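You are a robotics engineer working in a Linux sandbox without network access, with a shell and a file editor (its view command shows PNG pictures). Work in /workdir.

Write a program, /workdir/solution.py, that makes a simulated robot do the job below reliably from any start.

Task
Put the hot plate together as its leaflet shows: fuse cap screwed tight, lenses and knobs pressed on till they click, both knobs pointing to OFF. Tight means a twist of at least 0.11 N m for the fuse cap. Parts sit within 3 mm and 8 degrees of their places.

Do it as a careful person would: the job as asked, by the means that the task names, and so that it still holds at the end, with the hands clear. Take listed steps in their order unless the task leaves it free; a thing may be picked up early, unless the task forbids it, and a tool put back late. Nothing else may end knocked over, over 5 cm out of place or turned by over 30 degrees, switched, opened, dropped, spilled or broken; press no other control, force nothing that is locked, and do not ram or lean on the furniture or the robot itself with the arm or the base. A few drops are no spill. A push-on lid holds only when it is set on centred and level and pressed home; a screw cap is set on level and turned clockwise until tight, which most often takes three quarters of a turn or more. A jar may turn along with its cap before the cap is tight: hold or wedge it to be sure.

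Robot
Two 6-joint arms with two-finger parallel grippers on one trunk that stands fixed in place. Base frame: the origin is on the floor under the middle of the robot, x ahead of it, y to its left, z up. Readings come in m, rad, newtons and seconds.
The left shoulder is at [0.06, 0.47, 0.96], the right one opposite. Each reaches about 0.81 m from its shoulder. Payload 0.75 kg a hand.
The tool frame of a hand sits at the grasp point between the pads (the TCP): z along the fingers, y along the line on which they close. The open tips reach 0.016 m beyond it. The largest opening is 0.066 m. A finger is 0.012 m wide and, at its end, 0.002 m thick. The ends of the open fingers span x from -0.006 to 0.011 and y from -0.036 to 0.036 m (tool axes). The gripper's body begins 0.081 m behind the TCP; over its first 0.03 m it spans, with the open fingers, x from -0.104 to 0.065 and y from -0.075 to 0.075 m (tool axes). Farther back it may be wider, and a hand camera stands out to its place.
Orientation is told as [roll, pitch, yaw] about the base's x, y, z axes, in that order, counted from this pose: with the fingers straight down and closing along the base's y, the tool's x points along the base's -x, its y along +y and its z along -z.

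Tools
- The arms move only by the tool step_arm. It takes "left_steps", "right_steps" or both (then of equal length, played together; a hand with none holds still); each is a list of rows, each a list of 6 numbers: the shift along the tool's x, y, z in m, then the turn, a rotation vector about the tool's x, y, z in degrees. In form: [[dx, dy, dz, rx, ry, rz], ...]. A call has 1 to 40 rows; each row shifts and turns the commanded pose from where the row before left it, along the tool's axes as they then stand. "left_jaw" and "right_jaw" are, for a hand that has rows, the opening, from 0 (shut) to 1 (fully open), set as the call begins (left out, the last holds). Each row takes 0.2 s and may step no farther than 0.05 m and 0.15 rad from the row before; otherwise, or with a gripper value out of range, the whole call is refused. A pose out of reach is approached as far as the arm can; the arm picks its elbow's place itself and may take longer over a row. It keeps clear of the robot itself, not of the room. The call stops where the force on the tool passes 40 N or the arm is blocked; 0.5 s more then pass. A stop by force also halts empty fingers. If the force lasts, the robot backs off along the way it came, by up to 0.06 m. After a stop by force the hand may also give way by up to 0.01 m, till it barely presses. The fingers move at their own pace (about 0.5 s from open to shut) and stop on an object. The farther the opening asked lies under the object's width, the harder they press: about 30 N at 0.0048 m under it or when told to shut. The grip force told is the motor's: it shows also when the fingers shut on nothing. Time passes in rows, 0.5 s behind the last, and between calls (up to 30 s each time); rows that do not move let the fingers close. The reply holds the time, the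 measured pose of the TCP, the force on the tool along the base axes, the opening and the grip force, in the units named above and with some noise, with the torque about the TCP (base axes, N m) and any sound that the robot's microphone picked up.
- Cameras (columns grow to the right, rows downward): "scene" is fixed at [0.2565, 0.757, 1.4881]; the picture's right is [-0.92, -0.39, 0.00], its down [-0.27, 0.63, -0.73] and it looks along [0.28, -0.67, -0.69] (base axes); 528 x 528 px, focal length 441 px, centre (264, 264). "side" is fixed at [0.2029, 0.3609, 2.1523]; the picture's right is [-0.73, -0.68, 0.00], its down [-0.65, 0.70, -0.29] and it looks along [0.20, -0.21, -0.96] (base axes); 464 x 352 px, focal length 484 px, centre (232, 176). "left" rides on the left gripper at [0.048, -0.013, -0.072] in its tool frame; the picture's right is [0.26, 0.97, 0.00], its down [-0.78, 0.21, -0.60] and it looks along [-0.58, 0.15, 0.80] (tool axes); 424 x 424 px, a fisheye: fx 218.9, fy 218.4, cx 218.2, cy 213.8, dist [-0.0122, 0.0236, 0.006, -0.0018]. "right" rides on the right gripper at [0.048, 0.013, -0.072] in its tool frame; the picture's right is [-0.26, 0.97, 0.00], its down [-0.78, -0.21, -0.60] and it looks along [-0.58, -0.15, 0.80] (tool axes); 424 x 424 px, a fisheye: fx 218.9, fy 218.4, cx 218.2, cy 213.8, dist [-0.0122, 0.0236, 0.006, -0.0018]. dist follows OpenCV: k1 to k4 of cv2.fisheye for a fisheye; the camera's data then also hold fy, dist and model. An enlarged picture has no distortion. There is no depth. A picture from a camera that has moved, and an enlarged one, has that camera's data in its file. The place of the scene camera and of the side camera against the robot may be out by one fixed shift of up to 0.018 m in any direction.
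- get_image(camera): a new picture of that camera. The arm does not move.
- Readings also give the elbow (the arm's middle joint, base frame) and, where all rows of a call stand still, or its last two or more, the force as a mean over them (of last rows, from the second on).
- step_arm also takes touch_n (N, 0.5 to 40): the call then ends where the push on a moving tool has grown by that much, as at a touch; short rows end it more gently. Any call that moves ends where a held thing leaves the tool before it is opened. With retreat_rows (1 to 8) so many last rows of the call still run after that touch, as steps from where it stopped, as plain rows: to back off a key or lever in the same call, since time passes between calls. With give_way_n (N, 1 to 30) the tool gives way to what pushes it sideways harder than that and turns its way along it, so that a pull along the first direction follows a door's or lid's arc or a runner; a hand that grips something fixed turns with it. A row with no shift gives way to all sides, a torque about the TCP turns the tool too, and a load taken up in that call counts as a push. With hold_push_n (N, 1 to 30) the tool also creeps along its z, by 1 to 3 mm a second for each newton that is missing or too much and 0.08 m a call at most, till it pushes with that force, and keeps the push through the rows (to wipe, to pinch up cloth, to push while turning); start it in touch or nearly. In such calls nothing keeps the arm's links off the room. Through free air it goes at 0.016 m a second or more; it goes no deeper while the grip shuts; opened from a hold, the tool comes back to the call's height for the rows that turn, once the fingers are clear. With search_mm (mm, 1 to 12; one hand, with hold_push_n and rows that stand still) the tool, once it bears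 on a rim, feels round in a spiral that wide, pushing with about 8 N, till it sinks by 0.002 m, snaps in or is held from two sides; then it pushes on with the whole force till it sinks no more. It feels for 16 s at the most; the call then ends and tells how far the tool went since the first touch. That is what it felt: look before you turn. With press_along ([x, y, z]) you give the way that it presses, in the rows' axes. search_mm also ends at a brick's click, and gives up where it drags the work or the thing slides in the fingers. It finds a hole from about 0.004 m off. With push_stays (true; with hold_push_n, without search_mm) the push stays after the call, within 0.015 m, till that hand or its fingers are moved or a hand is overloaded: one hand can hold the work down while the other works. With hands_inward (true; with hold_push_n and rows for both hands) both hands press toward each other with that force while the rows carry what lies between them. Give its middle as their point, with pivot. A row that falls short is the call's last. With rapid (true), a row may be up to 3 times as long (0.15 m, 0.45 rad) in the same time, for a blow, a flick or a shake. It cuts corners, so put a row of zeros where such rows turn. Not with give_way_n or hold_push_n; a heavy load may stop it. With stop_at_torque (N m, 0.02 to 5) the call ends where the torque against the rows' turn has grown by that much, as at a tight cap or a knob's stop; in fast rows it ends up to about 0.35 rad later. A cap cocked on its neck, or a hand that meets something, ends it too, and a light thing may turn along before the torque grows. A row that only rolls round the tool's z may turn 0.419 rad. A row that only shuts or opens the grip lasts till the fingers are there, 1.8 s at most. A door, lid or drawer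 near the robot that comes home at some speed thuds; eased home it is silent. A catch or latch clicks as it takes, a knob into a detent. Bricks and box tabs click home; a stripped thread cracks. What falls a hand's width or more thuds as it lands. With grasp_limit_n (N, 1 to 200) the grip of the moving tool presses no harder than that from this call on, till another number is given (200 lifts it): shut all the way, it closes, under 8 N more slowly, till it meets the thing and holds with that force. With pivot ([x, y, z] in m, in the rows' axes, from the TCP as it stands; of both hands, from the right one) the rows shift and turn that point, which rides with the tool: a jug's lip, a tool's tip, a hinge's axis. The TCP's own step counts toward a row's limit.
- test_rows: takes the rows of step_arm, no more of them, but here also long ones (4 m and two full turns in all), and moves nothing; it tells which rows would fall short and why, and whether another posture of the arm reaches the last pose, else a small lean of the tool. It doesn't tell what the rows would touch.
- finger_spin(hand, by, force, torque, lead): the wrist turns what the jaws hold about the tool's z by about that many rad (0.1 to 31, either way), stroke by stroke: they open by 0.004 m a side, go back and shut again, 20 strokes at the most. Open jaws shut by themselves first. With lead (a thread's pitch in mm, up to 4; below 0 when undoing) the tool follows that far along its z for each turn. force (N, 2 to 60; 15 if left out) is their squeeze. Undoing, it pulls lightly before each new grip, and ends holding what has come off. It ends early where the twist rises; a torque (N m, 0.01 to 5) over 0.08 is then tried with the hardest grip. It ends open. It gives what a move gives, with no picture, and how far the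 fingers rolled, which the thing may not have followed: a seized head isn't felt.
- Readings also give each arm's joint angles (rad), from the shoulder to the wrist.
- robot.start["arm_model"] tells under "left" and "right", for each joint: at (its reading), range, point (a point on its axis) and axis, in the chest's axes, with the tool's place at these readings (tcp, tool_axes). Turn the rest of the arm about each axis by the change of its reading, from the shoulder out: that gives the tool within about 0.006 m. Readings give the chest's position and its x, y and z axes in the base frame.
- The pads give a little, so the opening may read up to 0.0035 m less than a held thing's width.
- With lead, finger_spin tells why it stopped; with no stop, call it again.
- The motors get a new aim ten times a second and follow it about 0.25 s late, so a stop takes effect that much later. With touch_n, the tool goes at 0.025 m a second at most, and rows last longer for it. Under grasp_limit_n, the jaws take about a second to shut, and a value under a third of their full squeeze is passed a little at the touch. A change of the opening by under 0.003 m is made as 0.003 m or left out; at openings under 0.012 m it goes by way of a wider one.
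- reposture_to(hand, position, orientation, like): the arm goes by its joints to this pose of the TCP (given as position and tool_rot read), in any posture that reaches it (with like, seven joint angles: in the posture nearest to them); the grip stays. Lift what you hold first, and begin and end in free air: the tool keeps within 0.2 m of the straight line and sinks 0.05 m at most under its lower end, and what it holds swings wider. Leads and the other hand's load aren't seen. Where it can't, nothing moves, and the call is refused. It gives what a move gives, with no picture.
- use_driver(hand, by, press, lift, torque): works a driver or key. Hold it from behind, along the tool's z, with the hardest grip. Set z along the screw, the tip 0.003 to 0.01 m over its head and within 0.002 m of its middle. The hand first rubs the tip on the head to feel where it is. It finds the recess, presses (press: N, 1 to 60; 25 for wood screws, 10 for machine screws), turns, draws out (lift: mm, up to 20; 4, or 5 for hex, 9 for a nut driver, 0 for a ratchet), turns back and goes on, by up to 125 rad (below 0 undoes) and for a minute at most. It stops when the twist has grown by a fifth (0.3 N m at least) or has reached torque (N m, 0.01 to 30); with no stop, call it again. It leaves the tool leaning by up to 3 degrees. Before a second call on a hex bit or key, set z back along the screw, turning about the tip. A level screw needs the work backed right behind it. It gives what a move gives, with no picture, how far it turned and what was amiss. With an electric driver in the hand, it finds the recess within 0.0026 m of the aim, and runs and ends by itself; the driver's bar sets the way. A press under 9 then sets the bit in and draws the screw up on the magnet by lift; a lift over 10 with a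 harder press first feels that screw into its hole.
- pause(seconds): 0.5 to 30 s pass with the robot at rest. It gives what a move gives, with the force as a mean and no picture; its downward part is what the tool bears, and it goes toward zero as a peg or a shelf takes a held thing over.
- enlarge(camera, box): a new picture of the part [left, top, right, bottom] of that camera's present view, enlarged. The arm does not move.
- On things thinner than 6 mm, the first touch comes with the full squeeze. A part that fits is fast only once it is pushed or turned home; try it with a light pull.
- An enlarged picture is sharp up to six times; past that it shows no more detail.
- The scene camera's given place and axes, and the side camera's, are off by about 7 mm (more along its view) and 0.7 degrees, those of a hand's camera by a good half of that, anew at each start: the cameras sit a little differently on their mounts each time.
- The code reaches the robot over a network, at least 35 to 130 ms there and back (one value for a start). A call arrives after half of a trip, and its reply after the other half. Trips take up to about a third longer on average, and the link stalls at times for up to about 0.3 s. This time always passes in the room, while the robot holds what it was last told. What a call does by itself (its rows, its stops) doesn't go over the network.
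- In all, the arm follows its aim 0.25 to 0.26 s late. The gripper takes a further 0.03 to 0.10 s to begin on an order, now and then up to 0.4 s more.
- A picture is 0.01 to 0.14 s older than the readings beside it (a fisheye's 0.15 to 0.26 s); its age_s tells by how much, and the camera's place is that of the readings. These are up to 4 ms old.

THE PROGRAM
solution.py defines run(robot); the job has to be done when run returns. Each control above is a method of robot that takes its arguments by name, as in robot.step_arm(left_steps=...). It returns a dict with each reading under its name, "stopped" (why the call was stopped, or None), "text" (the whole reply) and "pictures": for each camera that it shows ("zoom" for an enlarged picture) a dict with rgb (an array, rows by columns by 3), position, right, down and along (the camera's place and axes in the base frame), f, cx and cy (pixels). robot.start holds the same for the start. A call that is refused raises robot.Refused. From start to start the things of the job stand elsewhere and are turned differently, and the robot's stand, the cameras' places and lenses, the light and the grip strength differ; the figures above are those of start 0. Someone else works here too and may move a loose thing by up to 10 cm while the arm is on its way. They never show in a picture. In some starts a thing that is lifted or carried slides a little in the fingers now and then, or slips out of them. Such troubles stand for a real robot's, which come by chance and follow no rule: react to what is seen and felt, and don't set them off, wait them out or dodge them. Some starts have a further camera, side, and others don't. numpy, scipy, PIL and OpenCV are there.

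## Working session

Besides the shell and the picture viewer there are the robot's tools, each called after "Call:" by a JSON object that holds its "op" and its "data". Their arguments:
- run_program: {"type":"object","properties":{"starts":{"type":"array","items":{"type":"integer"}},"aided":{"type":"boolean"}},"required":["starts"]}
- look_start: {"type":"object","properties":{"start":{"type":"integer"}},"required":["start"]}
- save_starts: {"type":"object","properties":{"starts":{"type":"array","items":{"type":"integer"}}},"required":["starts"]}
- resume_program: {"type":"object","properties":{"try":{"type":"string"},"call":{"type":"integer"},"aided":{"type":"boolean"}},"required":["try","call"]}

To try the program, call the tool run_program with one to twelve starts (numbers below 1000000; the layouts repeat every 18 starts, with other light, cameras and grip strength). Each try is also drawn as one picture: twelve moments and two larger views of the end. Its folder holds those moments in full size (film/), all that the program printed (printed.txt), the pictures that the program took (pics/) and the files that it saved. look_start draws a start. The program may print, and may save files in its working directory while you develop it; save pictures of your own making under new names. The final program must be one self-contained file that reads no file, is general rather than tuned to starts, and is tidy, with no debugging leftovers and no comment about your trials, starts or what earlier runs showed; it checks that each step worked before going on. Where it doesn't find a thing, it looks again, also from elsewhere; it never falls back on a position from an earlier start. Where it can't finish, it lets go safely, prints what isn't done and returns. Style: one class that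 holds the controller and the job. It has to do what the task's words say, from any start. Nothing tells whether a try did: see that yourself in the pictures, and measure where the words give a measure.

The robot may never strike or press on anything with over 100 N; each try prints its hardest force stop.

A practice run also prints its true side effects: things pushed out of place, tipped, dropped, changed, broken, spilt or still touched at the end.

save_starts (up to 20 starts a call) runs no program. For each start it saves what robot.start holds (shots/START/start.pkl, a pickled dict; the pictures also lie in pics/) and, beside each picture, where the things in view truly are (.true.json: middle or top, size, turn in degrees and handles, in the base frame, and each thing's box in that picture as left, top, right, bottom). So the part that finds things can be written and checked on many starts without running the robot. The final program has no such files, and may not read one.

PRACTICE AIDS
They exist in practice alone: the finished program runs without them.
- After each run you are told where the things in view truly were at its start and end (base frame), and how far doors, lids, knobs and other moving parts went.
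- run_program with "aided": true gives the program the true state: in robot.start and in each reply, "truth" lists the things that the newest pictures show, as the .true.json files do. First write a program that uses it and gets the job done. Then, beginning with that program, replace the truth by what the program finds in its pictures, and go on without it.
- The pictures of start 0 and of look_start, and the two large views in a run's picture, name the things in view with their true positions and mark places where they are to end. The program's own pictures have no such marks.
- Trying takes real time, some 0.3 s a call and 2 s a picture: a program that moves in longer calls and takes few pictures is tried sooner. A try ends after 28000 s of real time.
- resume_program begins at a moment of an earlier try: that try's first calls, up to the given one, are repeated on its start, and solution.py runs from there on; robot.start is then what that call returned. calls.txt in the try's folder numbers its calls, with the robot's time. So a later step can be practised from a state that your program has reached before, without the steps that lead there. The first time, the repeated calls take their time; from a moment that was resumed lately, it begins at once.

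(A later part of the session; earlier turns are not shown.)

```bash
cd /workdir && cat src/30_robot.py
```

```text
class Setback(Exception):
    """A step did not work out as planned."""


class Failure(Exception):
    """The job cannot be finished."""


class Job:
    """The controller of both arms and the assembly job."""

    def __init__(self, robot):
        self.robot, self.reading, self.located, self.surveyed = robot, robot.start, False, False
        self.arms = {hand: self.make_arm(hand, 4 + 21 * k) for k, hand in enumerate(HANDS)}
        # Filter state: the plate's x, y, z, yaw; for each arm its joint offsets (6), its sag (3),
        # its camera's seat (6) and what these leave unexplained at the present pose (6).
        self.local_spread = np.r_[[.7 * MM] * 3, [.12 * DEG] * 3]
        spread = np.r_[np.array([1, 1.2, 1.2, 2.5, 2.5, 2.5, .5, .5, .5]) * DEG,
                       [3.5 * MM] * 3, [.4 * DEG] * 3, self.local_spread]
        self.state = np.zeros(46)
        self.cov = np.diag(np.r_[.02, .02, .02, 4 * DEG, spread, spread] ** 2)
        self.doubt = self.cov.copy()  # what may be called into question when a picture surprises
        self.random = np.random.default_rng(0)
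        self.shapes, self.bench = make_shapes(), np.eye(4)  # the furniture's pose in the plate's frame
        self.sounds, self.wood = [], .36
        # A part's T is its pose in the plate's frame; its merit tells how well it was seen there (0: not at all).
        self.parts = [Record(name=name, shape=self.shapes[name], T=pose([*FUSE_RING, BOARD]), hint=name == 'fuse',
                             merit=0., tried=[], turned=0., tight=False, done=False) for name, _, _ in STEPS]

    # ---------------------------------------------------------------- where things truly are

    def make_arm(self, hand, first):
        start = self.robot.start
        model = start['arm_model'][hand]
        shoulder, elbow, wrist = np.array(model['point'])[[1, 3, 5]]
        upper = elbow - shoulder
        q = np.array(model['at'])[JOINTS]
        arm = Record(shoulder=shoulder + np.round(start['chest position'], 3),
                     sense=np.sign(model['axis'][0][2]), limits=np.array(model['range'])[JOINTS],
                     links=[np.linalg.norm(v) for v in (upper, wrist - elbow, model['tcp'] - wrist)],
                     crank=np.arctan2(upper @ np.cross(model['axis'][1], Z), upper[2]) - q[1],
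                     q=q, aim=q.copy(), slack=PLAY / 2, held=None, parked=False,
                     offsets=slice(first, first + 6), sag=slice(first + 6, first + 9),
                     seat=slice(first + 9, first + 15), local=slice(first + 15, first + 21))
        arm.camera = inverse(arm_forward(arm, q)) @ make_view(start['pictures'][hand]).T
        return arm

    def plate(self, state=None):
        state = self.state if state is None else state
        return pose(state[:3], state[3] * Z)

    def joint_errors(self, arm, q, state):
        lean = np.sin([q[1] + arm.crank, q[1] + q[2], q[1] + q[2] + q[4]])
        errors = state[arm.offsets].copy()
        errors[[1, 2, 4]] += state[arm.sag] * np.cumsum(lean[::-1])[::-1] / [3, 2, 1]
        return errors

    def tool(self, hand, state=None):
        """The tool's true pose."""
        arm, state = self.arms[hand], self.state if state is None else state
        return nudge(arm_forward(arm, arm.q + self.joint_errors(arm, arm.q, state)), state[arm.local])

    def camera(self, hand, state=None):
        arm, state = self.arms[hand], self.state if state is None else state
        return self.tool(hand, state) @ nudge(arm.camera, state[arm.seat])

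    def joints_for(self, hand, T):
        """The joint readings at which the tool truly is at T."""
        arm = self.arms[hand]
        q = arm_inverse(arm, nudge(T, -self.state[arm.local]))
        return q - self.joint_errors(arm, q, self.state)

    def place_of(self, part):
        for hand, arm in self.arms.items():
            if arm.held is part:
                return self.tool(hand) @ part.in_hand
        return self.plate() @ part.T

    def floor_under(self, points):
        """The height of the table, the parts board or the hot plate under points of the plate's frame."""
        on_board = np.all(abs(carry(inverse(self.bench), points)[..., :2] - BOARD_MIDDLE) < BOARD_HALF, -1)
        return np.where(np.all(abs(points[..., :2]) < PLATE_HALF, -1), 0, np.where(on_board, BOARD, TABLE))

    def inset(self, points):
        """How far points of the plate's frame lie behind the table's front edge."""
        return carry(inverse(self.bench), points)[..., 0] - TABLE_FRONT

    def opening(self, hand):
        return self.reading[hand + '_grip_width']

    # ---------------------------------------------------------------- moving

    def read_joints(self, hand, reply):
        """The joint readings, refined by the finer reading of the tool's pose."""
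        arm, q = self.arms[hand], np.array(reply[hand + '_joint angles'])[JOINTS]
        turn = Rotation.from_euler('xyz', reply[hand + '_tool_rot']).as_matrix() * [-1, 1, -1]
        weight = np.array([5., 5, 5, 1, 1, 1])
        J = weight[:, None] * sensitivity(lambda q: arm_forward(arm, q), q)
        miss = weight * gap(pose(reply[hand + '_position'], turn), arm_forward(arm, q))
        return q + np.linalg.solve(J.T @ J + np.eye(6), J.T @ miss)

    def take_reading(self, reply):
        self.reading = reply
        self.sounds += str(reply.get('heard', '')).replace(',', ' ').split()
        for hand, arm in self.arms.items():
            q = self.read_joints(hand, reply)
            travel = gap(arm_forward(arm, q), arm_forward(arm, arm.q))
            keep = np.exp(-np.linalg.norm(travel * [1, 1, 1, .15, .15, .15]) / .2)
            self.state[arm.local] *= keep
            self.cov[arm.local] *= keep
            self.cov[:, arm.local] *= keep
            self.cov[arm.local, arm.local] += np.diag(self.local_spread ** 2 * (1 - keep ** 2))
            arm.q = q

    def play(self, hand, aims, opening=None, rest=0, **options):
        """Sends the arm through joint aims. Tells whether it got through them all."""
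        arm, rows = self.arms[hand], []
        before, aimed = arm.q, arm.aim
        aims = [np.r_[aim[:2], max(aim[2], arm.crank + LEAST_BEND / 2), aim[3:]] for aim in aims]
        for start, end in zip([arm.aim, *aims], aims):
            step = gap(arm_forward(arm, end), arm_forward(arm, start))
            cuts = int(max(np.linalg.norm(step[:3]) / .047, np.linalg.norm(step[3:]) / .14)) + 1
            poses = [arm_forward(arm, q) for q in np.linspace(start, end, cuts + 1)]
            rows += [(gap(inverse(a) @ b, np.eye(4)) / [1, 1, 1, DEG, DEG, DEG]).tolist()
                     for a, b in zip(poses, poses[1:])]
            arm.aim, arm.slack = end, np.clip(arm.slack - (end - start), 0, PLAY)
        rows += [[0.] * 6] * rest
        if opening is not None:
            options[hand + '_jaw'] = float(np.clip(opening / FULL_OPENING, 0, 1))
        for first in range(0, len(rows), 40):
            reply = self.robot.step_arm(**{hand + '_steps': rows[first:first + 40]}, **options)
            self.take_reading(reply)
            stopped = reply['stopped'] or any('out of reach' in key for key in reply)
            if stopped:
                arm.aim, arm.slack = arm.q.copy(), PLAY / 2
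            if arm.held and self.opening(hand) < max(.4 * arm.held.shape.width, arm.held.shape.width - 4.5 * MM):
                self.lose(hand)
            if stopped:
                return False
        if len(aims) == 1:
            moved = (arm.q - before) * ((arm.q - before) * (arm.aim - aimed) >= 0)
            arm.slack = np.where(moved > .002, 0, np.where(moved < -.002, PLAY, arm.slack))
        return True

    def lose(self, hand):
        """Notes that a hand's part has slipped out, and where it may have fallen."""
        part = self.arms[hand].held
        part.T, part.merit, part.hint = inverse(self.plate()) @ self.place_of(part), 0., True
        part.T[2, 3] = min(part.T[2, 3], self.floor_under(part.T[:3, 3]))
        self.arms[hand].held = None
        raise Setback('it slipped out of the fingers')

    def follow(self, hand, path, least=0., **options):
        """Leads the joints along a path of readings, taking up their dead bands at each turn."""
        arm = self.arms[hand]
        aims, aim, slack = [], arm.aim, arm.slack
        for ahead in np.diff([arm.q, *path], axis=0):
            moving = abs(ahead) > least + 1e-4
            taken = moving * np.where(ahead > 0, slack, slack - PLAY)
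            aim, slack = aim + moving * ahead + taken, slack - taken
            aims.append(aim)
        return self.play(hand, aims, **options)

    def straight(self, hand, start, end, stride=.03):
        """The path on which the tool goes straight from start to end."""
        step = gap(end, start)
        cuts = int(max(np.linalg.norm(step[:3]) / stride, np.linalg.norm(step[3:]) / .1)) + 1
        return [self.joints_for(hand, nudge(start, step * (k + 1) / cuts)) for k in range(cuts)]

    def go(self, hand, T, stride=.03, **options):
        return self.follow(hand, self.straight(hand, self.tool(hand), T, stride), **options)

    def lifted(self, hand, T, level):
        """T, raised till the gripper and what it holds are above level."""
        held = self.arms[hand].held
        points = [*tool_points(FULL_OPENING)] + ([carry(held.in_hand, held.shape.hull)] if held else [])
        return raised(T, max(0., level - carry(T, np.vstack(points))[:, 2].min()))

    def travel(self, hand, T, **options):
        """Goes up, swings over everything and comes down to T; the other hand makes way."""
        arm = self.arms[hand]
        for other in HANDS:
            if other != hand and not self.arms[other].parked:
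                self.park(other)
        arm.parked = False
        level = self.state[2] + self.ground()[0].max() + 18 * MM if self.located else .9
        here = self.tool(hand)
        start, end = self.lifted(hand, here, level), self.lifted(hand, T, level)
        first, last = self.joints_for(hand, start), self.joints_for(hand, end)
        path = self.straight(hand, here, start)
        cuts = int(np.max(abs(last - first) / [.055, .07, .1, .12, .12, .12])) + 1
        for t in np.arange(1, cuts + 1) / cuts:
            q = first + t * (last - first)
            over = arm_forward(arm, q + self.joint_errors(arm, q, self.state))
            over[2, 3] = start[2, 3] + t * (end[2, 3] - start[2, 3])
            q[:5] = np.r_[self.joints_for(hand, self.lifted(hand, over, level))[:3], q[3:5]]
            q[2] = max(q[2], min(first[2], last[2], .6))
            path.append(q)
        path[-1:] = [last] + self.straight(hand, end, T)
        if not self.follow(hand, path, **options):
            raise Setback('the arm was stopped on its way')
        self.tare(hand)

    def tare(self, hand):
        """Notes that the hand hangs free, so that pushes can be reckoned from here."""
        arm = self.arms[hand]
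        arm.aim = arm.q + PLAY / 2 - arm.slack

    def park(self, hand):
        self.arms[hand].parked = True
        others = {other: arm.parked for other, arm in self.arms.items()}
        for arm in self.arms.values():
            arm.parked = True
        self.travel(hand, leaning([.33, .47 * HANDS[hand], 1.02], 0, 0))
        for other, parked in others.items():
            self.arms[other].parked = parked

    def settle(self, hand, T, tolerance=1 * MM, point=TIP, height=1.):
        """Creeps up on T till a point of the tool is within tolerance of its place, or nearly so."""
        for slack in np.r_[1, 1, 1, np.linspace(1.2, 2.4, 7)]:
            miss = carry(T, point) - carry(self.tool(hand), point)
            askew = np.linalg.norm(gap(T, self.tool(hand))[3:])
            if np.linalg.norm(miss * [1, 1, height]) < slack * tolerance and askew < slack * 1.2 * DEG:
                return
            self.go(hand, T, least=FINE)
        raise Setback('the hand does not get to its place')

    def set_opening(self, hand, opening, **options):
        self.play(hand, [], opening, rest=1, **options)

    # ---------------------------------------------------------------- looking

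    def hidden_pixels(self, hand, view):
        """The pixels that the hand's own fingers may hide."""
        mask = np.zeros(view.rgb.shape[:2], np.uint8)
        tool = self.tool(hand)
        for side in (-1, 1):
            for near, far in zip(FINGER, FINGER[1:]):
                cuts = np.linspace(near, far, 4)
                for pair in zip(cuts, cuts[1:]):
                    cover(mask, view, carry(tool, [[x, side * (self.opening(hand) / 2 + y), z]
                                                   for z, low, high, thick in pair
                                                   for x in (low, high) for y in (0, thick)]))
        doubt = np.sqrt(np.diag(self.cov)[self.arms[hand].seat][:3].max())
        size = 2 * int(min(view.f[0] * (doubt + .3 * MM) / .09, 40) + 1) + 1
        mask = cv2.dilate(mask, cv2.getStructuringElement(cv2.MORPH_ELLIPSE, (size, size)))
        if view.dist is not None:
            rows, columns = np.indices(mask.shape)
            mask[np.hypot(columns - view.c[0], rows - view.c[1]) > 1.1 * view.f[0]] = 1
        return mask.astype(np.float32)

    def picture(self, hand, about=None, radius=.03):
        """A picture from a hand's camera; with about, enlarged to a ball round that point."""
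        if about is None:
            view = make_view(self.robot.get_image(camera=hand)['pictures'][hand])
        else:
            wide = make_view(self.robot.start['pictures'][hand])
            wide.T, size = self.camera(hand), wide.rgb.shape[0]
            half = np.clip(wide.f[0] * radius / np.linalg.norm(about - wide.T[:3, 3]), size / 12, size / 3)
            middle = np.clip(project(wide, about), half, size - half)
            box = np.round(np.r_[middle - half, middle + half]).astype(int).tolist()
            view = make_view(self.robot.enlarge(camera=hand, box=box)['pictures']['zoom'])
        view.hand, view.T = hand, self.camera(hand)
        view.hidden = self.hidden_pixels(hand, view)
        return view

    def absorb(self, jacobian, step, information):
        """Kalman update by a measured nudge of a pose. A great surprise loosens the filter first."""
        for _ in range(4):
            weight = np.linalg.solve(information @ jacobian @ self.cov @ jacobian.T + np.eye(6), information)
            if step @ weight @ step < 25:
                break
            self.cov = self.cov + .03 * self.doubt
        gain = self.cov @ jacobian.T @ np.linalg.solve(information @ jacobian @ self.cov @ jacobian.T + np.eye(6), information)
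        self.state = self.state + gain @ step
        self.cov = self.cov - gain @ jacobian @ self.cov
        self.cov = (self.cov + self.cov.T) / 2

    def match(self, view, body, edges, tries=12, **options):
        """Fits a body's edges to a picture, beginning at the pose body(state) that the filter expects.

        While the fit is poor, it is tried again from places round about.
        """
        def relative(state):
            return inverse(self.camera(view.hand, state)) @ body(state) @ inverse(expected)

        expected = inverse(self.camera(view.hand)) @ body(self.state)
        jacobian, edges = sensitivity(relative, self.state), carry_edges(expected, edges)
        own, image, best = Record(**{**vars(view), 'T': np.eye(4)}), paleness(view.rgb), None
        for count in range(tries):
            prior = jacobian @ (self.cov + count * .02 * self.doubt) @ jacobian.T
            prior += np.diag(np.r_[[.3 * MM] * 3, [.05 * DEG] * 3] ** 2)
            step = min(count, 1) * np.linalg.cholesky(prior) @ self.random.normal(0, .7, 6)
            if count % 2:
                step = .3 * step + best.step
            fit = fit_outline(own, image, lambda T: carry_edges(T, edges), np.eye(4), prior, step, **options)
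            if best is None or fit.agree > 1.1 * best.agree + 3:
                best = fit
            if best.share > .8:
                break
        best.good, best.update = best.share > .65, (jacobian, best.measured, best.information)
        return best

    def match_plate(self, view, tries=12):
        hidden = view.hidden.copy()
        mounted = [part.name for part in self.parts if part.done]
        for part in self.parts:
            if part.merit and self.floor_under(part.T[:3, 3]) == 0 or part is self.arms[view.hand].held:
                cover(hidden, view, carry(self.place_of(part), part.shape.hull))
        return self.match(Record(**{**vars(view), 'hidden': hidden}), self.plate, plate_edges(mounted), tries)

    def match_fingers(self, hand):
        """Tells the filter where the camera sees its own fingertips."""
        view = self.picture(hand, carry(self.tool(hand), [4 * MM, 0, 8 * MM]), 24 * MM)
        view.hidden = 0 * view.hidden
        fit = self.match(view, lambda state: self.tool(hand, state), finger_edges(hand, self.opening(hand)),
                         coarse=True, least=15, finest=3.)
        if fit.good and fit.seen > 50:
            self.absorb(*fit.update)
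            return True
        return False

    def look(self, hand):
        """A picture whose pose, and with it the filter, is set right by the hot plate in it."""
        view, before = self.picture(hand), self.plate()
        match = self.match_plate(view)
        if match.good:
            self.absorb(*match.update)
        elif match.seen > 150 and match.share < .35:
            self.find_plate(view)
        if self.surveyed:  # where the hot plate has slid, the rest has stayed behind
            before[2, 3] = self.state[2]
            back = inverse(self.plate()) @ before
            for part in self.parts:
                part.T = back @ part.T if self.floor_under(part.T[:3, 3]) < 0 else part.T
            self.bench = back @ self.bench
        view.T = self.camera(hand)
        return view

    def find_plate(self, view):
        """Searches a whole picture for the hot plate, which is not known yet or has been shifted."""
        state, cov, tried = self.state.copy(), self.cov.copy(), []
        for k in (0, 1, 3):
            self.cov[k] = self.cov[:, k] = self.doubt[k]
        for guess in plate_guesses(view, [state[2]] if self.located else np.arange(.72, .91, .03)):
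            self.state[:4] = guess
            tried.append((self.match_plate(view, 4), guess))
        match, self.state[:4] = max(tried, key=lambda t: t[0].agree)
        if match.agree < max(120, .72 * match.seen):
            self.state, self.cov = state, cov
            return False
        self.absorb(*match.update)
        self.located = True
        return True
```

```bash
cd /workdir && cat src/35_find.py src/40_plan.py
```

```text
    # ---------------------------------------------------------------- finding the parts

    def fit_part(self, view, shape, T, prior):
        """Fits a part's outline, and gives the fit a merit by which to compare it with others."""
        holder = carry(self.plate(), [ROW, FUSE_HOLDER, 8 * MM])
        sunk = shape.kind == 'fuse' and np.linalg.norm((T[:3, 3] - holder)[:2]) < 8 * MM

        def outline(T):
            edges = part_edges(shape, T, view)
            return [column[edges[0][:, 2] >= min(holder[2], edges[0][:, 2].max())] for column in edges] if sunk else edges

        least, finest = (5, 3.) if view.dist is None else (10, 2.)
        fit = fit_outline(view, view.rgb, outline, T, prior, signed=False, coarse=True, least=least, finest=finest)
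        fit.colour = None if shape.kind in ('element', 'fuse') else colour_agreement(view, shape, fit.T, self.wood)
        fit.pointer = pointer_angle(view, fit.T) if shape.kind == 'knob' else None
        fit.merit = fit.share + fit.agree / 250 + (fit.colour or 0) + .3 * (fit.pointer is not None)
        angle = element_angle(view, shape, fit.T) if shape.kind == 'element' and fit.share > .45 else fit.pointer
        fit.T = fit.T @ pose(turn=(angle or 0) * Z)
        fit.sure = (fit.share > (.57 if shape.large else .53) and (fit.colour is None or fit.colour > .4)
                    and fit.seen > .5 * len(outline(fit.T)[0]))
        return fit

    def fit_loose(self, view, shape, T, shifts, turns):
        """Fits a part that lies about; resting flat is preferred where it suits the picture."""
        fit = self.fit_part(view, shape, T, spread_of(T, pose(carry(T, shape.middle)), shifts, turns))
        back = inverse(self.plate())
        T = at_rest(shape, back @ fit.T, carry(back, view.T[:3, 3]), self.floor_under)
        if T is None:
            return fit
        T = self.plate() @ T
        flat = self.fit_part(view, shape, T, spread_of(T, pose(T[:3, 3]), (2, 2, .6), (.6, .6, 3)))
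        flat.merit += .15 if shape.large else .38
        return max(fit, flat, key=lambda fit: fit.merit)

    def best_fit(self, view, shape, middle, expected=None):
        """The best fit of a part, lying any way up, whose middle is near a point."""
        fits = [] if expected is None else [self.fit_loose(view, shape, expected, 3, 4)]
        for turns in attitudes(shape):
            if not shape.large or not any(fit.sure and fit.share > .63 for fit in fits):
                for turn in turns:
                    T = pose(middle, self.state[3] * Z) @ turn @ pose(-shape.height / 2 * Z)
                    fits.append(self.fit_loose(view, shape, T, 8 if shape.large else 4, (8, 8, 12)))
        return max(fits, key=lambda fit: fit.merit)

    def note(self, part, fit):
        """Keeps where a part was seen. What looks the same when turned keeps its former turn."""
        T = inverse(self.plate()) @ fit.T
        if part.shape.kind == 'fuse' and T[:3, 2] @ (Z if T[2, 2] ** 2 > .25 else part.T[:3, 2]) < 0:
            T = T @ pose(part.shape.height * Z, np.pi * X)
        if not part.shape.keyed or part.shape.kind == 'knob' and fit.pointer is None:
            R = T[:3, :3].T @ part.T[:3, :3]
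            T = T @ pose(turn=np.arctan2(R[1, 0] - R[0, 1], R[0, 0] + R[1, 1]) * Z)
        part.T, part.merit = T, fit.merit

    def top_view(self, view, height):
        """Points at a height over the furniture, their colours where nothing known is in the way,
        and whether furniture lies behind them."""
        hidden = view.hidden.copy()
        known = [carry(part.T, part.shape.hull) for part in self.parts if part.merit] + plate_marks()
        for hull in known:
            cover(hidden, view, carry(self.plate(), hull))
        points = np.dstack([np.moveaxis(np.indices(MAP_SIZE), 0, -1) * MAP_CELL + MAP_CORNER, np.zeros(MAP_SIZE)])
        points[..., 2] = self.floor_under(points) + height
        sight = carry(inverse(self.plate()), view.T[:3, 3]) - points
        colours = sample(np.where(hidden[..., None] > 0, np.nan, view.rgb), project(view, carry(self.plate(), points)))

        def crossing(z):
            return points + sight * ((z - points[..., 2]) / sight[..., 2])[..., None]

        unseen = (unit(sight)[..., 2] < .68) | (self.inset(points) < -25 * MM) | (abs(points[..., 1]) > .53)
        for z in np.linspace(BOARD, 0, 7):
            unseen |= (points[..., 2] < z) & (self.floor_under(crossing(z)) == 0)
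        colours[unseen] = np.nan
        return points, colours, self.inset(crossing(TABLE)) > 0

    def spots_for(self, view, shape):
        """Points of the plate's frame at which a picture shows the colour and size of a part."""
        points, colours, backed = self.top_view(view, .7 * shape.height)
        floor, light = np.where(np.isfinite(colours[..., 0]), self.floor_under(points), np.nan), colours.mean(-1)
        if np.sum(floor == BOARD) > 2000:
            self.wood = max(np.percentile(warmth(colours[floor == BOARD]), 65), .15)
        marked = tint(colours, shape.colour, self.wood)
        if shape.colour == 'grey' and np.any(floor == 0):
            marked[floor == 0] *= np.clip(4 - 5 * light[floor == 0] / np.median(light[floor == 0]), 0, 1)
        return [points[tuple(cell)] - .2 * shape.height * Z for cell in spots(marked, backed, shape)]

    def identify(self, hand, view, shape, spot):
        """Takes what is at a spot for the loose part, of that colour and size, that suits it best."""
        spot, fits = carry(self.plate(), spot), []
        if not shape.large:
            view = self.picture(hand, spot, 35 * MM)
        rivals = {part.name: part.shape for part in self.parts if not part.done and part.shape.look == shape.look}
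        for name, rival in rivals.items():
            fit = self.best_fit(view, rival, spot)
            middle = carry(inverse(self.plate()) @ fit.T, rival.middle)
            kin = [part for part in self.parts if part.name == name and not part.done]
            same = [part for part in kin
                    if part.merit and np.linalg.norm(carry(part.T, rival.middle) - middle) < 1.7 * rival.radius]
            part = min(same or kin, key=lambda part: part.merit)
            if fit.sure and self.inset(middle) > .5 * rival.radius:
                fits.append((fit.merit - .2 * (self.surveyed and part.merit > 0 and not same), part, fit))
        if fits:
            _, part, fit = max(fits, key=lambda entry: entry[0])
            if fit.merit > part.merit:
                self.note(part, fit)

    def sight(self, hand, parts):
        """Looks out for parts from where a hand is: by their colours, and where they were last."""
        view, tried = self.look(hand), []
        for part in parts:
            last = carry(part.T, part.shape.height / 2 * Z)
            toward = carry(self.plate(), last)
            if (part.hint and not part.merit and unit(view.T[:3, 3] - toward)[2] > .8
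                    and sample(view.hidden, project(view, toward[None]), 1.)[0] == 0):
                self.identify(hand, view, part.shape, last)
            if part.merit and part.shape.kind in ('fuse', 'bowl', 'element') or part.merit > 2:
                continue
            for spot in self.spots_for(view, part.shape)[:4]:
                if all(look != part.shape.look or np.linalg.norm(spot - at) > part.shape.radius for look, at in tried):
                    tried.append((part.shape.look, spot))
                    self.identify(hand, view, part.shape, spot)
                if part.merit > 2:
                    break

    def vantage(self, hand, x, y, z, heading, tilt):
        side = HANDS[hand]
        return self.plate() @ leaning([x, y * side, z], heading * side * DEG, tilt * DEG)

    def locate_plate(self):
        for x, y, z in ((.4, .14, 1.05), (.32, .1, 1.), (.45, .2, 1.), (.36, .25, 1.1), (.5, .1, 1.1)):
            for hand, side in HANDS.items():
                self.travel(hand, leaning([x, y * side, z], -25 * DEG * side, 15 * DEG), rest=1)
                if self.find_plate(self.picture(hand)):
                    return hand
        raise Failure('the hot plate was not found')

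    def survey(self):
        """Finds the hot plate and the parts, and learns how far each arm is off its readings."""
        for hand in sorted(HANDS, key=self.locate_plate().__ne__):
            for count, vantage in enumerate(VANTAGES[:6]):
                self.travel(hand, self.vantage(hand, *vantage), rest=1)
                self.sight(hand, [part for part in self.parts if count and (part.name != 'fuse' or count < 3)])
            for y in (.05, .13, -.02):
                self.travel(hand, self.vantage(hand, -.09, y, .045, -45, 25), opening=33 * MM, rest=1)
                self.look(hand)
                if self.match_fingers(hand):
                    break
        # From here on only the hot plate may slide, and the arms' local errors may be greater than thought.
        self.surveyed, self.doubt[2, 2] = True, 0
        for arm in self.arms.values():
            self.doubt[arm.offsets] = self.doubt[arm.sag] = self.doubt[arm.seat] = 0
            self.doubt[arm.local] *= 16

    def search(self, part):
        """Looks for a part from where the hands are, then from one place after another."""
        for hand, arm in self.arms.items():
            if not arm.parked:
                self.sight(hand, [part])
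        places = [(hand, self.vantage(hand, *vantage)) for hand in HANDS for vantage in VANTAGES]
        places.sort(key=lambda place: np.linalg.norm((place[1] - self.place_of(part))[:2, 3]))
        for hand, T in places:
            if part.merit:
                return
            self.travel(hand, T, opening=FULL_OPENING, rest=1)
            self.sight(hand, [part])
        if not part.merit:
            raise Failure(f'the {part.name} was not found')

    # ---------------------------------------------------------------- planning

    def ground(self, without=None, margin=1):
        """Height maps, grown by margin cells, of what the fingers and the gripper's body have to stay above."""
        levels = fixed_levels(self.bench)
        for part in self.parts:
            if part is not without and part.merit and all(part is not arm.held for arm in self.arms.values()):
                for block in part.shape.blocks:
                    paint(levels, carry(part.T, block))
        near, far = cells(np.array([BOARD_MIDDLE - BOARD_HALF, BOARD_MIDDLE + BOARD_HALF]) + [[0, -.02], [.02, .02]])
        cluttered = np.maximum(levels, 0)
        cluttered[:near[1], far[0]:far[1]] = levels[:near[1], far[0]:far[1]]
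        cluttered[:near[0]] = levels[:near[0]]
        return cv2.dilate(levels, np.ones((1 + 2 * margin,) * 2)), cv2.dilate(cluttered, np.ones((5 + 4 * margin,) * 2))

    def awkwardness(self, hand, poses, opening, ground):
        """A cost for each tool pose in the plate's frame; infinite where the hand cannot be."""
        arm, costs = self.arms[hand], np.full(len(poses), np.inf)
        which = np.flatnonzero(poses[:, 2, 2] < -.45)
        if not len(which):
            return costs
        T = self.plate() @ poses[which]
        q, above = (arm_inverse(arm, raised(T, h)) - self.state[arm.offsets] for h in (0, 55 * MM))
        bend = np.minimum(q[:, 2], above[:, 2] + .1) - arm.crank
        fits = (bend > .45) & (q[:, 2] < 2.6) & (abs(q[:, 3]) < 1.7) & (np.minimum(q, above)[:, 4] > .22)
        fits &= np.all((q > arm.limits[:, 0] + .1) & (q < arm.limits[:, 1] - .1), 1)
        which, q, bend = which[fits], q[fits], bend[fits]
        T, tight = poses[which], 0.
        for points, levels, least, easy in zip(tool_points(opening), ground, (.8 * MM, 4 * MM), (2 * MM, 15 * MM)):
            points = points @ np.swapaxes(T[:, :3, :3], 1, 2) + T[:, None, :3, 3]
            room = np.min(points[..., 2] - levels[cells(points)], 1, initial=1.)
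            tight = tight + np.where(room < least, np.inf, np.maximum(1 - room / easy, 0))
        costs[which] = (tight + 3 * np.arccos(np.clip(-T[:, 2, 2], -1, 1)) ** 2 + 8 * np.maximum(.85 - bend, 0) ** 2
                        + .3 * q[:, 3] ** 2 + .1 * q[:, 5] ** 2 + 2 * np.maximum(.6 - q[:, 4], 0) ** 2)
        return costs

    def grasp_costs(self, shape, T, ground, spare):
        """Costs by hand, grip, tilt and heading of holding a part at T, the fingers spare off it."""
        poses = (T @ shape.grasps).reshape(-1, 4, 4)
        opening = shape.width + 2 * spare
        costs = np.array([self.awkwardness(hand, poses, opening, ground) for hand in HANDS])
        if not np.isfinite(costs).any():
            return costs.reshape(2, *shape.grasps.shape[:3])
        wider = np.array([self.awkwardness(hand, poses, opening + 8 * MM, ground) for hand in HANDS])
        return (costs + np.isinf(wider)).reshape(2, *shape.grasps.shape[:3]) + shape.unease

    def resting_places(self, part, ground):
        """Poses in which a part can be set down to be taken anew."""
        shape, yaws = part.shape, np.arange(0, 360, 30) * DEG
        if shape.kind == 'element':
            return [self.bench @ pose([*STANDS[shape.size], BOARD], yaw * Z) for yaw in yaws]
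        if shape.kind == 'bowl':
            return []
        window = np.ones((int(2 * (shape.radius + shape.height / 2 + 4 * MM) / MAP_CELL),) * 2)
        uneven = cv2.dilate(ground[0], window) - cv2.erode(ground[0], window)
        spots = [np.array([x, y, 0.]) for x in (-.18, -.14, -.1, -.05) for y in np.arange(-.38, .39, .02)]
        spots = [spot + ground[0][cells(spot)] * Z for spot in spots
                 if uneven[cells(spot)] == 0 and abs(ground[0][cells(spot)] - BOARD) < MM]
        chosen = []
        for spot in sorted(spots, key=lambda spot: np.linalg.norm(spot - part.T[:3, 3])):
            if all(np.linalg.norm(spot - other) > .075 for other in chosen):
                chosen.append(spot)
        places = [pose(spot, yaw * Z) for spot in chosen for yaw in yaws[:12 if shape.keyed else 1]]
        if part.T[2, 2] < .5:
            lying = pose(shape.radius * Z, np.pi / 2 * Y) @ pose(-shape.middle)
            places += [pose(spot, yaw * Z) @ lying for spot in chosen for yaw in yaws]
        return places

    def next_hop(self, part, seat):
        """The first move on the easiest way to bring a part to its seat."""
        shape, ground = part.shape, self.ground(part)

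        def merged(costs):
            return (costs if shape.keyed else costs.min(-1, keepdims=True)).ravel()

        source = np.minimum(self.grasp_costs(shape, part.T, ground, 3 * MM),
                            self.grasp_costs(shape, part.T, self.ground(part, 0), 1.5 * MM) + 8)
        for hand, T in part.tried:
            likeness = np.sum((part.T @ shape.grasps)[..., :3, :3] * T[:3, :3], (-1, -2)) - 2
            source[list(HANDS).index(hand)] += np.maximum(likeness, 0)
        target = self.grasp_costs(shape, seat, ground, 3 * MM)
        ways = [(merged(source) + 2 * merged(target), seat, target)]
        if ways[0][0].min() > 7:
            places = self.resting_places(part, ground)
            stops = [self.grasp_costs(shape, T, ground, 3 * MM) for T in places]
            table = np.array([merged(costs) for costs in stops]).reshape(len(stops), ways[0][0].size)
            onward = np.min(table + 2 * merged(target), 1) + 4
            by_two = np.min(table + np.min(table + onward[:, None], 0, initial=np.inf), 1) + 4
            ways += [(merged(source) + row + rest, T, costs)
                     for row, rest, T, costs in zip(table, np.minimum(onward, by_two), places, stops)]
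        costs, goal, there = min(ways, key=lambda way: way[0].min())
        if np.isinf(costs.min()):
            part.merit, part.hint = 0., True
            raise Setback('no hand can take it as it lies')
        hand, grip, tilt, heading = np.unravel_index(costs.argmin(), (*source.shape[:3], costs.size // source[..., 0].size))
        taking, putting = (heading if shape.keyed else c[hand, grip, tilt].argmin() for c in (source, there))
        return Record(part=part, hand=list(HANDS)[hand], cost=costs.min(), final=goal is seat,
                      grasp=shape.grasps[grip, tilt, taking],
                      goal=goal @ shape.grasps[grip, tilt, putting] @ inverse(shape.grasps[grip, tilt, taking]))

    def best_goal(self, hand, goal, free):
        """The pose nearest to goal, if free turned about the vertical, to which the held part can be brought."""
        part = self.arms[hand].held
        yaws = np.arange(-180, 180, 10) * DEG if free else np.zeros(1)
        middle = carry(goal, part.shape.middle)
        goals = np.array([pose(middle, yaw * Z) @ pose(-middle) @ goal for yaw in yaws])
        costs = self.awkwardness(hand, goals @ inverse(part.in_hand), part.shape.width + 4 * MM, self.ground(part))
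        costs += .5 * abs(yaws) + .5 * (yaws != 0)
        return goals[costs.argmin()] if np.isfinite(costs.min()) else None

    def best_stroke(self, part):
        """The hand, and its poses in the plate's frame, for turning a part clockwise where it stands."""
        costs = self.grasp_costs(part.shape, part.T, self.ground(part), 4 * MM)
        worst = np.maximum.accumulate([np.roll(costs, k, -1) for k in range(13)])
        lengths = np.arange(13).reshape(-1, 1, 1, 1, 1)
        worst = np.where(lengths < 3, np.inf, worst + 20 / (lengths + 1))
        length, hand, grip, tilt, first = np.unravel_index(worst.argmin(), worst.shape)
        if np.isinf(worst.min()):
            raise Setback('no hand can turn it')
        return list(HANDS)[hand], part.T @ part.shape.grasps[grip, tilt, first - np.arange(length + 1)]

    def best_lean(self, part, top):
        """The hand, and its fingertips' most upright pose in the plate's frame, for reaching a point."""
        ground, ways = self.ground(part), []
        for hand, arm in self.arms.items():
            outward = carry(inverse(self.plate()), arm.shoulder) - top
            heading = np.arctan2(-outward[1], -outward[0])
            poses = np.array([leaning(top, heading, tilt) for tilt in np.arange(0, 45, 2.5) * DEG])
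            costs = self.awkwardness(hand, poses @ pose(-TIP), 0, ground)
            ways.append((costs.min() + .3 * arm.parked, hand, poses[costs.argmin()]))
        cost, hand, T = min(ways, key=lambda way: way[0])
        if np.isinf(cost):
            raise Setback('no hand reaches it')
        return hand, T
```

```bash
cd /workdir && cat src/50_handle.py
```

```text
    # ---------------------------------------------------------------- handling

    def close_look(self, hand, part, doubt, anchor=True):
        """A picture that shows a part well."""
        shape = part.shape
        if anchor or shape.large:
            view = self.look(hand)
        if shape.large:
            return view
        return self.picture(hand, carry(self.place_of(part), shape.middle), np.hypot(shape.radius, shape.height / 2) + doubt)

    def check_place(self, hand, part):
        """Measures a loose part anew, whichever way up it is."""
        view = self.close_look(hand, part, 10 * MM)
        T = self.place_of(part)
        fit = self.best_fit(view, part.shape, carry(T, part.shape.height / 2 * Z), T)
        stayed = np.linalg.norm(gap(fit.T, T)[:3]) < 5 * MM and fit.T[:3, 2] @ T[:3, 2] > .995
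        if not (fit.sure or stayed and fit.share > .38 and (fit.colour is None or fit.colour > .3)):
            part.merit, part.hint = 0., True
            raise Setback('it is not where it was')
        self.note(part, fit)

    def check_grip(self, hand, shifts, turns):
        """Measures how the held part sits in the fingers; if it has slid, more widely."""
        part = self.arms[hand].held
        view = self.close_look(hand, part, 6 * MM)
        T, pads = self.place_of(part), self.tool(hand) @ pose(TIP - 3 * MM * Z)
        fits = [self.fit_part(view, part.shape, T, spread_of(T, pads, shifts, turns))]
        if fits[0].share < .55:
            for turn in (0, -15, 15, -35, 35):
                slid = pads @ pose(turn=turn * DEG * Y) @ inverse(pads) @ T
                fits.append(self.fit_part(view, part.shape, slid, spread_of(slid, pads, (4, .5, 4), (3, 10, 6))))
                fits[-1].merit -= .1
        fit = max(fits, key=lambda fit: fit.merit)
        if fit.share < .35:
            raise Setback('it cannot be made out in the fingers')
        part.in_hand = inverse(self.tool(hand)) @ fit.T

    def free_opening(self, hand, part, T):
        """How far the fingers can open round a part with the tool at T, in the plate's frame."""
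        ground = self.ground(part)
        for spare in np.array([7, 5, 3.5, 2.5]) * MM:
            if np.isfinite(self.awkwardness(hand, T[None], part.shape.width + 2 * spare + 2 * MM, ground)[0]):
                break
        return part.shape.width + 2 * spare

    def take(self, hop):
        hand, part, shape = hop.hand, hop.part, hop.part.shape

        def grasp():
            return self.plate() @ part.T @ hop.grasp

        planned = part.T @ hop.grasp
        part.tried.append((hand, planned))
        self.travel(hand, raised(grasp(), 45 * MM), opening=self.free_opening(hand, part, planned), rest=1)
        self.check_place(hand, part)
        moved = gap(part.T @ hop.grasp, planned)
        if np.linalg.norm(moved[:3]) > 5 * MM or np.linalg.norm(moved[3:]) > 8 * DEG:
            raise Setback('it lies otherwise than was thought')
        clear = carry(self.place_of(part), shape.hull)[:, 2].max() + 7 * MM - carry(grasp(), TIP)[2]
        self.go(hand, raised(grasp(), min(clear, 45 * MM)), rest=1)
        view, T = self.close_look(hand, part, 5 * MM, anchor=False), self.place_of(part)
        fit = self.fit_part(view, shape, T, spread_of(T, pose(T[:3, 3]), (1.5, 1.5, 1), (1, 1, 1.5)))
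        if fit.share < .35:
            raise Setback('it is not where it was')
        self.note(part, fit)
        self.settle(hand, raised(grasp(), min(clear, 45 * MM)), 1.5 * MM, height=.3)
        self.go(hand, raised(grasp(), 2.5 * MM), stride=5 * MM)
        if (self.tool(hand) - grasp())[2, 3] > 9 * MM:
            raise Setback('something is in the way of the fingers')
        self.settle(hand, grasp(), 1 * MM)
        part.in_hand = inverse(self.tool(hand)) @ self.place_of(part)
        part.in_hand[1, 3] = inverse(hop.grasp)[1, 3]
        self.set_opening(hand, 0)
        if abs(self.opening(hand) - shape.width) > min(3 * MM, .6 * shape.width):
            self.set_opening(hand, self.free_opening(hand, part, planned))
            raise Setback('the fingers missed it')
        self.arms[hand].held = part

    def lift(self, hand, height):
        """Raises a hand. It lets go of what does not come along."""
        start = self.tool(hand)
        self.go(hand, raised(start, height), stride=8 * MM, rest=1)
        if self.arms[hand].held and (self.tool(hand) - start)[2, 3] < .2 * height:
            self.let_go(hand)
            raise Setback('it is stuck')

    def push(self, hand, force, point, rest=None):
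        """Makes a point of the tool push straight down where it is at the joint readings rest."""
        arm = self.arms[hand]
        rest = arm.q if rest is None else rest
        give = -force * sensitivity(lambda q: arm_forward(arm, q) @ pose(point), rest)[2] / STIFFNESS
        return self.play(hand, [rest + give + np.clip(2 * give, -PLAY / 2, PLAY / 2)], rest=2)

    def lower(self, hand, goal, grip, entry):
        """Lowers what is at grip in the tool's frame toward goal till something bears it.

        It is steered till it is in past the height entry. Tells its height over goal.
        """
        def here():
            return self.tool(hand) @ grip

        def patience():
            return 1.5 * MM if height < 3 * MM else 7 * MM if self.reading[hand + '_contact_force'][2] > 6 else 14 * MM

        height, owed = here()[2, 3] - goal[2, 3], 0.
        while owed < patience() and height > -3 * MM:
            inside = height < entry - 5 * MM
            step = max(3 * MM, inside * (height - 3 * MM) / 3)
            target = raised(goal, height - step)
            target[:2, 3] += (.7 if inside else .3) * (here() - goal)[:2, 3]
            self.go(hand, target @ inverse(grip), least=FINE)
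            if np.linalg.norm((here() - goal)[:2, 3]) > 12 * MM:
                raise Setback('the hand is pushed aside')
            sunk = height - (here()[2, 3] - goal[2, 3])
            height, owed = height - sunk, 0. if sunk > .6 * step else owed + step - sunk
        return height

    def bring(self, hand, goal, entry, free):
        """Carries the held part to over the place where it enters. Tells the goal as it can be reached."""
        part = self.arms[hand].held
        height = entry + (30 * MM if part.shape.large else 18 * MM)
        for _ in range(4):
            self.travel(hand, raised(self.plate() @ goal, height) @ inverse(part.in_hand), rest=1)
            self.check_grip(hand, (1.5, .5, 1.5), (3, 4, 5))
            goal = self.best_goal(hand, goal, free)
            if goal is None:
                raise Setback('it cannot be set in as it is held')
            if np.linalg.norm(gap(self.plate() @ goal, self.place_of(part))[3:]) < 7 * DEG:
                break
        return goal

    def set_in(self, hand, goal, entry):
        """Lowers the held part onto or into its place, trying round about where it catches."""
        part = self.arms[hand].held
        plugged = part.shape.kind == 'element' and entry > 0

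        def over(height):
            return raised(self.plate() @ goal, entry + height) @ inverse(part.in_hand)

        # Pins that land short of their holes are swung into them as the element gives in the fingers.
        short = -.8 * MM * plugged * unit(np.cross(self.tool(hand)[:3, 1], Z))
        for shift in np.vstack([np.zeros((2, 3)), ring(1.2 * MM, 0, 4)[0]]) + short:
            self.go(hand, over(10 * MM), stride=6 * MM)
            self.settle(hand, over(6 * MM), 1.5 * MM, part.in_hand[:3, 3], height=.3)
            self.check_grip(hand, (.8, .3, .8), (1, 1.5, 1))
            self.settle(hand, pose(shift) @ over(3 * MM), .8 * MM, part.in_hand[:3, 3], height=.3)
            self.tare(hand)
            height = self.lower(hand, pose(shift) @ self.plate() @ goal, part.in_hand, entry)
            if plugged:
                return self.work_in(hand, goal)
            if 3.5 * MM < height < entry - 1 * MM:
                height = self.lower(hand, self.plate() @ goal, part.in_hand, entry)
            if height < 3.5 * MM:
                return
            self.push(hand, 0, TIP)
            self.go(hand, raised(self.tool(hand), entry + 10 * MM - height), stride=4 * MM)
        raise Setback('it does not go in')

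    def pins_off(self, part, seat):
        """How far an element's pins are from their place."""
        return carry(inverse(self.plate() @ seat) @ self.place_of(part), part.shape.pins) - part.shape.pins

    def work_in(self, hand, goal):
        """Draws and swings an element, bearing on it lightly, till its pins drop into their holes; then centres it."""
        part, start, trim = self.arms[hand].held, self.tool(hand), np.zeros(6)
        for _ in range(9):
            self.check_grip(hand, (1, .5, 1), (2, 5, 2))
            seat, miss = self.plate() @ goal, self.pins_off(part, goal)
            _, aside, height = carry(inverse(seat), self.place_of(part)[:3, 3])
            if miss[2] > 6 * MM:
                trim -= np.r_[seat[:3, :2] @ [miss[0], .5 * aside], (miss[1] - .5 * aside) / part.shape.pins[0] * Z]
                trim = np.clip(trim, *np.outer([-1, 1], [7 * MM] * 3 + [6 * DEG] * 3))
                for swing in (2, -2, 0):
                    hub = nudge(start @ pose(TIP), trim + np.r_[0, 0, 0, swing * DEG * Z])
                    self.push(hand, 5, TIP, self.joints_for(hand, hub @ pose(-TIP)))
            elif abs(aside) > 1.3 * MM or height > 3 * MM:
                self.push(hand, 0, TIP)
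                swing = np.r_[-aside * seat[:3, 1] + (3 * MM - height) * Z, aside / part.shape.pins[0] * Z]
                hub = nudge(self.tool(hand) @ pose(TIP), swing)
                for _ in range(2):
                    self.go(hand, hub @ pose(-TIP), least=FINE)
                self.lower(hand, raised(hub, -3 * MM), pose(TIP), 0.)
            else:
                return

    def let_go(self, hand):
        arm = self.arms[hand]
        part = arm.held
        self.push(hand, 1.5, TIP)
        part.T = inverse(self.plate()) @ self.place_of(part)
        here, arm.held = self.tool(hand), None
        self.set_opening(hand, self.free_opening(hand, part, inverse(self.plate()) @ here))
        for height in (4, 12, 35):
            self.go(hand, raised(here, height * MM), stride=8 * MM)

    def put_aside(self, hand):
        """Sets the held part down where there is room."""
        part = self.arms[hand].held
        for place in [part.T, *self.resting_places(part, self.ground(part))]:
            goal = self.best_goal(hand, place, False)
            if goal is not None:
                self.travel(hand, raised(self.plate() @ goal, 12 * MM) @ inverse(part.in_hand), rest=1)
                self.lower(hand, self.plate() @ goal, part.in_hand, 0.)
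                return self.let_go(hand)
        raise Setback('there is no place to set it down')

    def move(self, hop, entry):
        """Takes a part and sets it down at the hop's goal."""
        hand, part = hop.hand, hop.part
        self.take(hop)
        if hop.final and part.shape.kind == 'element' and np.all(abs(self.pins_off(part, hop.goal)) < 7 * MM):
            self.work_in(hand, hop.goal)
        else:
            self.lift(hand, 30 * MM)
            self.set_in(hand, self.bring(hand, hop.goal, entry, part.shape.kind != 'element'), entry)
        if hop.final and part.shape.kind in ('lens', 'knob'):
            self.press(hand, part.in_hand[:3, 3], 24)
        self.let_go(hand)
        part.tried = []

    # ---------------------------------------------------------------- making fast

    def snapped(self):
        return [sound for sound in ['pop', *self.sounds] if sound in ('snap', 'pop')][-1] == 'snap'

    def press(self, hand, point, most, rocking=0):
        """Pushes down harder and harder, without drifting aside, till it snaps or something gives way.

        At the full force it then rocks for so many steps.
        """
        arm, start = self.arms[hand], carry(self.tool(hand), point)
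        rest, trim, force = arm.q, np.zeros(3), 4.
        sideways = np.linalg.pinv(sensitivity(lambda q: arm_forward(arm, q) @ pose(point), rest)[:2] * [1, 0, 0, 2, 2, 0])
        sideways = sideways * np.c_[[1, 0, 0, 2, 2, 0]]
        for count in range(int(most / 2.5) + rocking):
            drift = carry(self.tool(hand), point) - start
            if self.snapped() or drift[2] < -3 * MM or np.linalg.norm(drift[:2]) > 5 * MM:
                break
            hard = self.reading[hand + '_contact_force'][2] > most
            force += -1 if hard else 2.5
            trim -= .7 * drift
            rock = .9 * MM * np.array([np.cos(count), np.sin(count)]) * (count > most / 2.5)
            if hard and not rocking or not self.push(hand, min(force, most + 6), point, rest + sideways @ (trim[:2] + rock)):
                break

    def press_home(self, part, seat):
        """Presses on a part's top with shut fingers till it clicks."""
        hand, top = self.best_lean(part, carry(seat, part.shape.height * Z))
        grip = pose(TIP + 4 * MM * X * min(1, np.arccos(min(1, -top[2, 2])) / .1))
        self.travel(hand, raised(self.plate() @ top, 12 * MM) @ inverse(grip), opening=0, rest=1)
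        self.look(hand)
        for shift in np.vstack([np.zeros(3), ring(1.2 * MM, 0, 4)[0]]):
            goal = pose(shift) @ self.plate() @ top
            self.settle(hand, raised(goal, 5 * MM) @ inverse(grip), 1 * MM, height=.3)
            self.tare(hand)
            if self.lower(hand, goal, grip, 0.) < -2.5 * MM:
                break
            self.press(hand, grip[:3, 3], 31, rocking=8)
            self.push(hand, 1.5, grip[:3, 3])
            self.go(hand, raised(self.tool(hand), 10 * MM), stride=5 * MM)
            if self.snapped():
                break
        self.go(hand, raised(self.tool(hand), 30 * MM), stride=8 * MM, opening=part.shape.width + 20 * MM)
        return hand

    def straddle(self, hand, part, T):
        """Brings the open fingers round a part that stands on the hot plate."""
        self.travel(hand, raised(self.plate() @ T, 30 * MM), opening=part.shape.width + 14 * MM, rest=1)
        self.look(hand)
        self.settle(hand, raised(self.plate() @ T, 20 * MM), 2 * MM, height=.3)
        self.go(hand, raised(self.plate() @ T, 3 * MM), stride=6 * MM)

    def sweep(self, hand, poses, **options):
        return self.follow(hand, [self.joints_for(hand, self.plate() @ T) for T in poses], **options)

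    def stroke(self, hand, part, poses, squeeze, limit=np.inf):
        """Grips at the first pose, unless squeeze is 0, turns through the others and opens.

        Tells the twist after every third pose. It ends where that passes limit, before the pads roll off.
        """
        self.look(hand)
        self.settle(hand, self.plate() @ poses[0], 1.2 * MM)
        self.tare(hand)
        if squeeze:
            self.set_opening(hand, 0, grasp_limit_n=squeeze)
        twists, gripped = [], not squeeze or abs(self.opening(hand) - part.shape.width) < 3 * MM
        for first in range(1, len(poses), 3):
            gripped = gripped and self.sweep(hand, raised(poses[first:first + 3], -.5 * MM), rest=2)
            twists.append((Z - self.tool(hand)[:3, 2]) / 2 @ self.reading[hand + '_torque'])
            astray = carry(self.tool(hand), TIP) - carry(self.plate() @ poses[first:first + 3][-1], TIP)
            if not gripped or twists[-1] > limit or np.linalg.norm(astray) > 5 * MM:
                break
        if not gripped:
            self.lift(hand, 25 * MM)
        self.set_opening(hand, part.shape.width + 14 * MM, grasp_limit_n=200)
        if not gripped:
            raise Setback('the fingers slid off it')
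        return twists

    def screw_tight(self, part, seat):
        """Turns the cap clockwise till it holds against the fingers in several strokes running.

        A first stroke with open fingers tells what the arm's own friction reads as.
        """
        part.T = raised(seat, -2 * MM)
        hand, poses = self.best_stroke(part)
        self.straddle(hand, part, poses[0])
        twists = self.stroke(hand, part, poses, 0)
        free, held, squeeze = list(twists), 0, 22.
        while not part.tight and part.turned < MOST_TURN:
            self.sweep(hand, poses[:3 * len(twists)][::-1])
            limit = np.median(free) + TIGHT
            twists = self.stroke(hand, part, poses, squeeze, limit)
            part.turned += 30 * DEG * len(twists)
            free += [twist for twist in twists if twist < limit]
            held = (held if len(twists) < 3 else 0) + 1 if twists[-1] > limit else 0
            excess = twists[-1] - limit + TIGHT
            part.tight = held >= (2 if excess > 1.6 * TIGHT else 3) and part.turned > LEAST_TURN
            if held or part.turned > 1.7 * LEAST_TURN:
                squeeze = min(squeeze * np.clip(2 * TIGHT / max(excess, .01), 1, 1.3), 60)
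        self.lift(hand, 35 * MM)
        part.T = raised(seat, -3 * MM)
        return hand

    def turn_to_off(self, part, seat):
        """Turns a knob back by what its line is off, and by what the fingers lose."""
        off = np.arctan2(part.T[1, 0], part.T[0, 0])
        part.T = seat @ pose(turn=off * Z)
        hand, poses = self.best_stroke(part)
        turn = -np.sign(off) * min(abs(off) + 3 * DEG, 10 * DEG * (len(poses) - 1))
        spare = int((len(poses) - 1 - abs(turn) / (10 * DEG)) / 2)
        first = poses[spare if off > 0 else -1 - spare]
        self.straddle(hand, part, first)
        turns = [seat @ pose(turn=angle * Z) @ inverse(seat) for angle in np.linspace(0, turn, 4)]
        self.stroke(hand, part, np.array(turns) @ first, 200)
        self.lift(hand, 35 * MM)
        return hand
```

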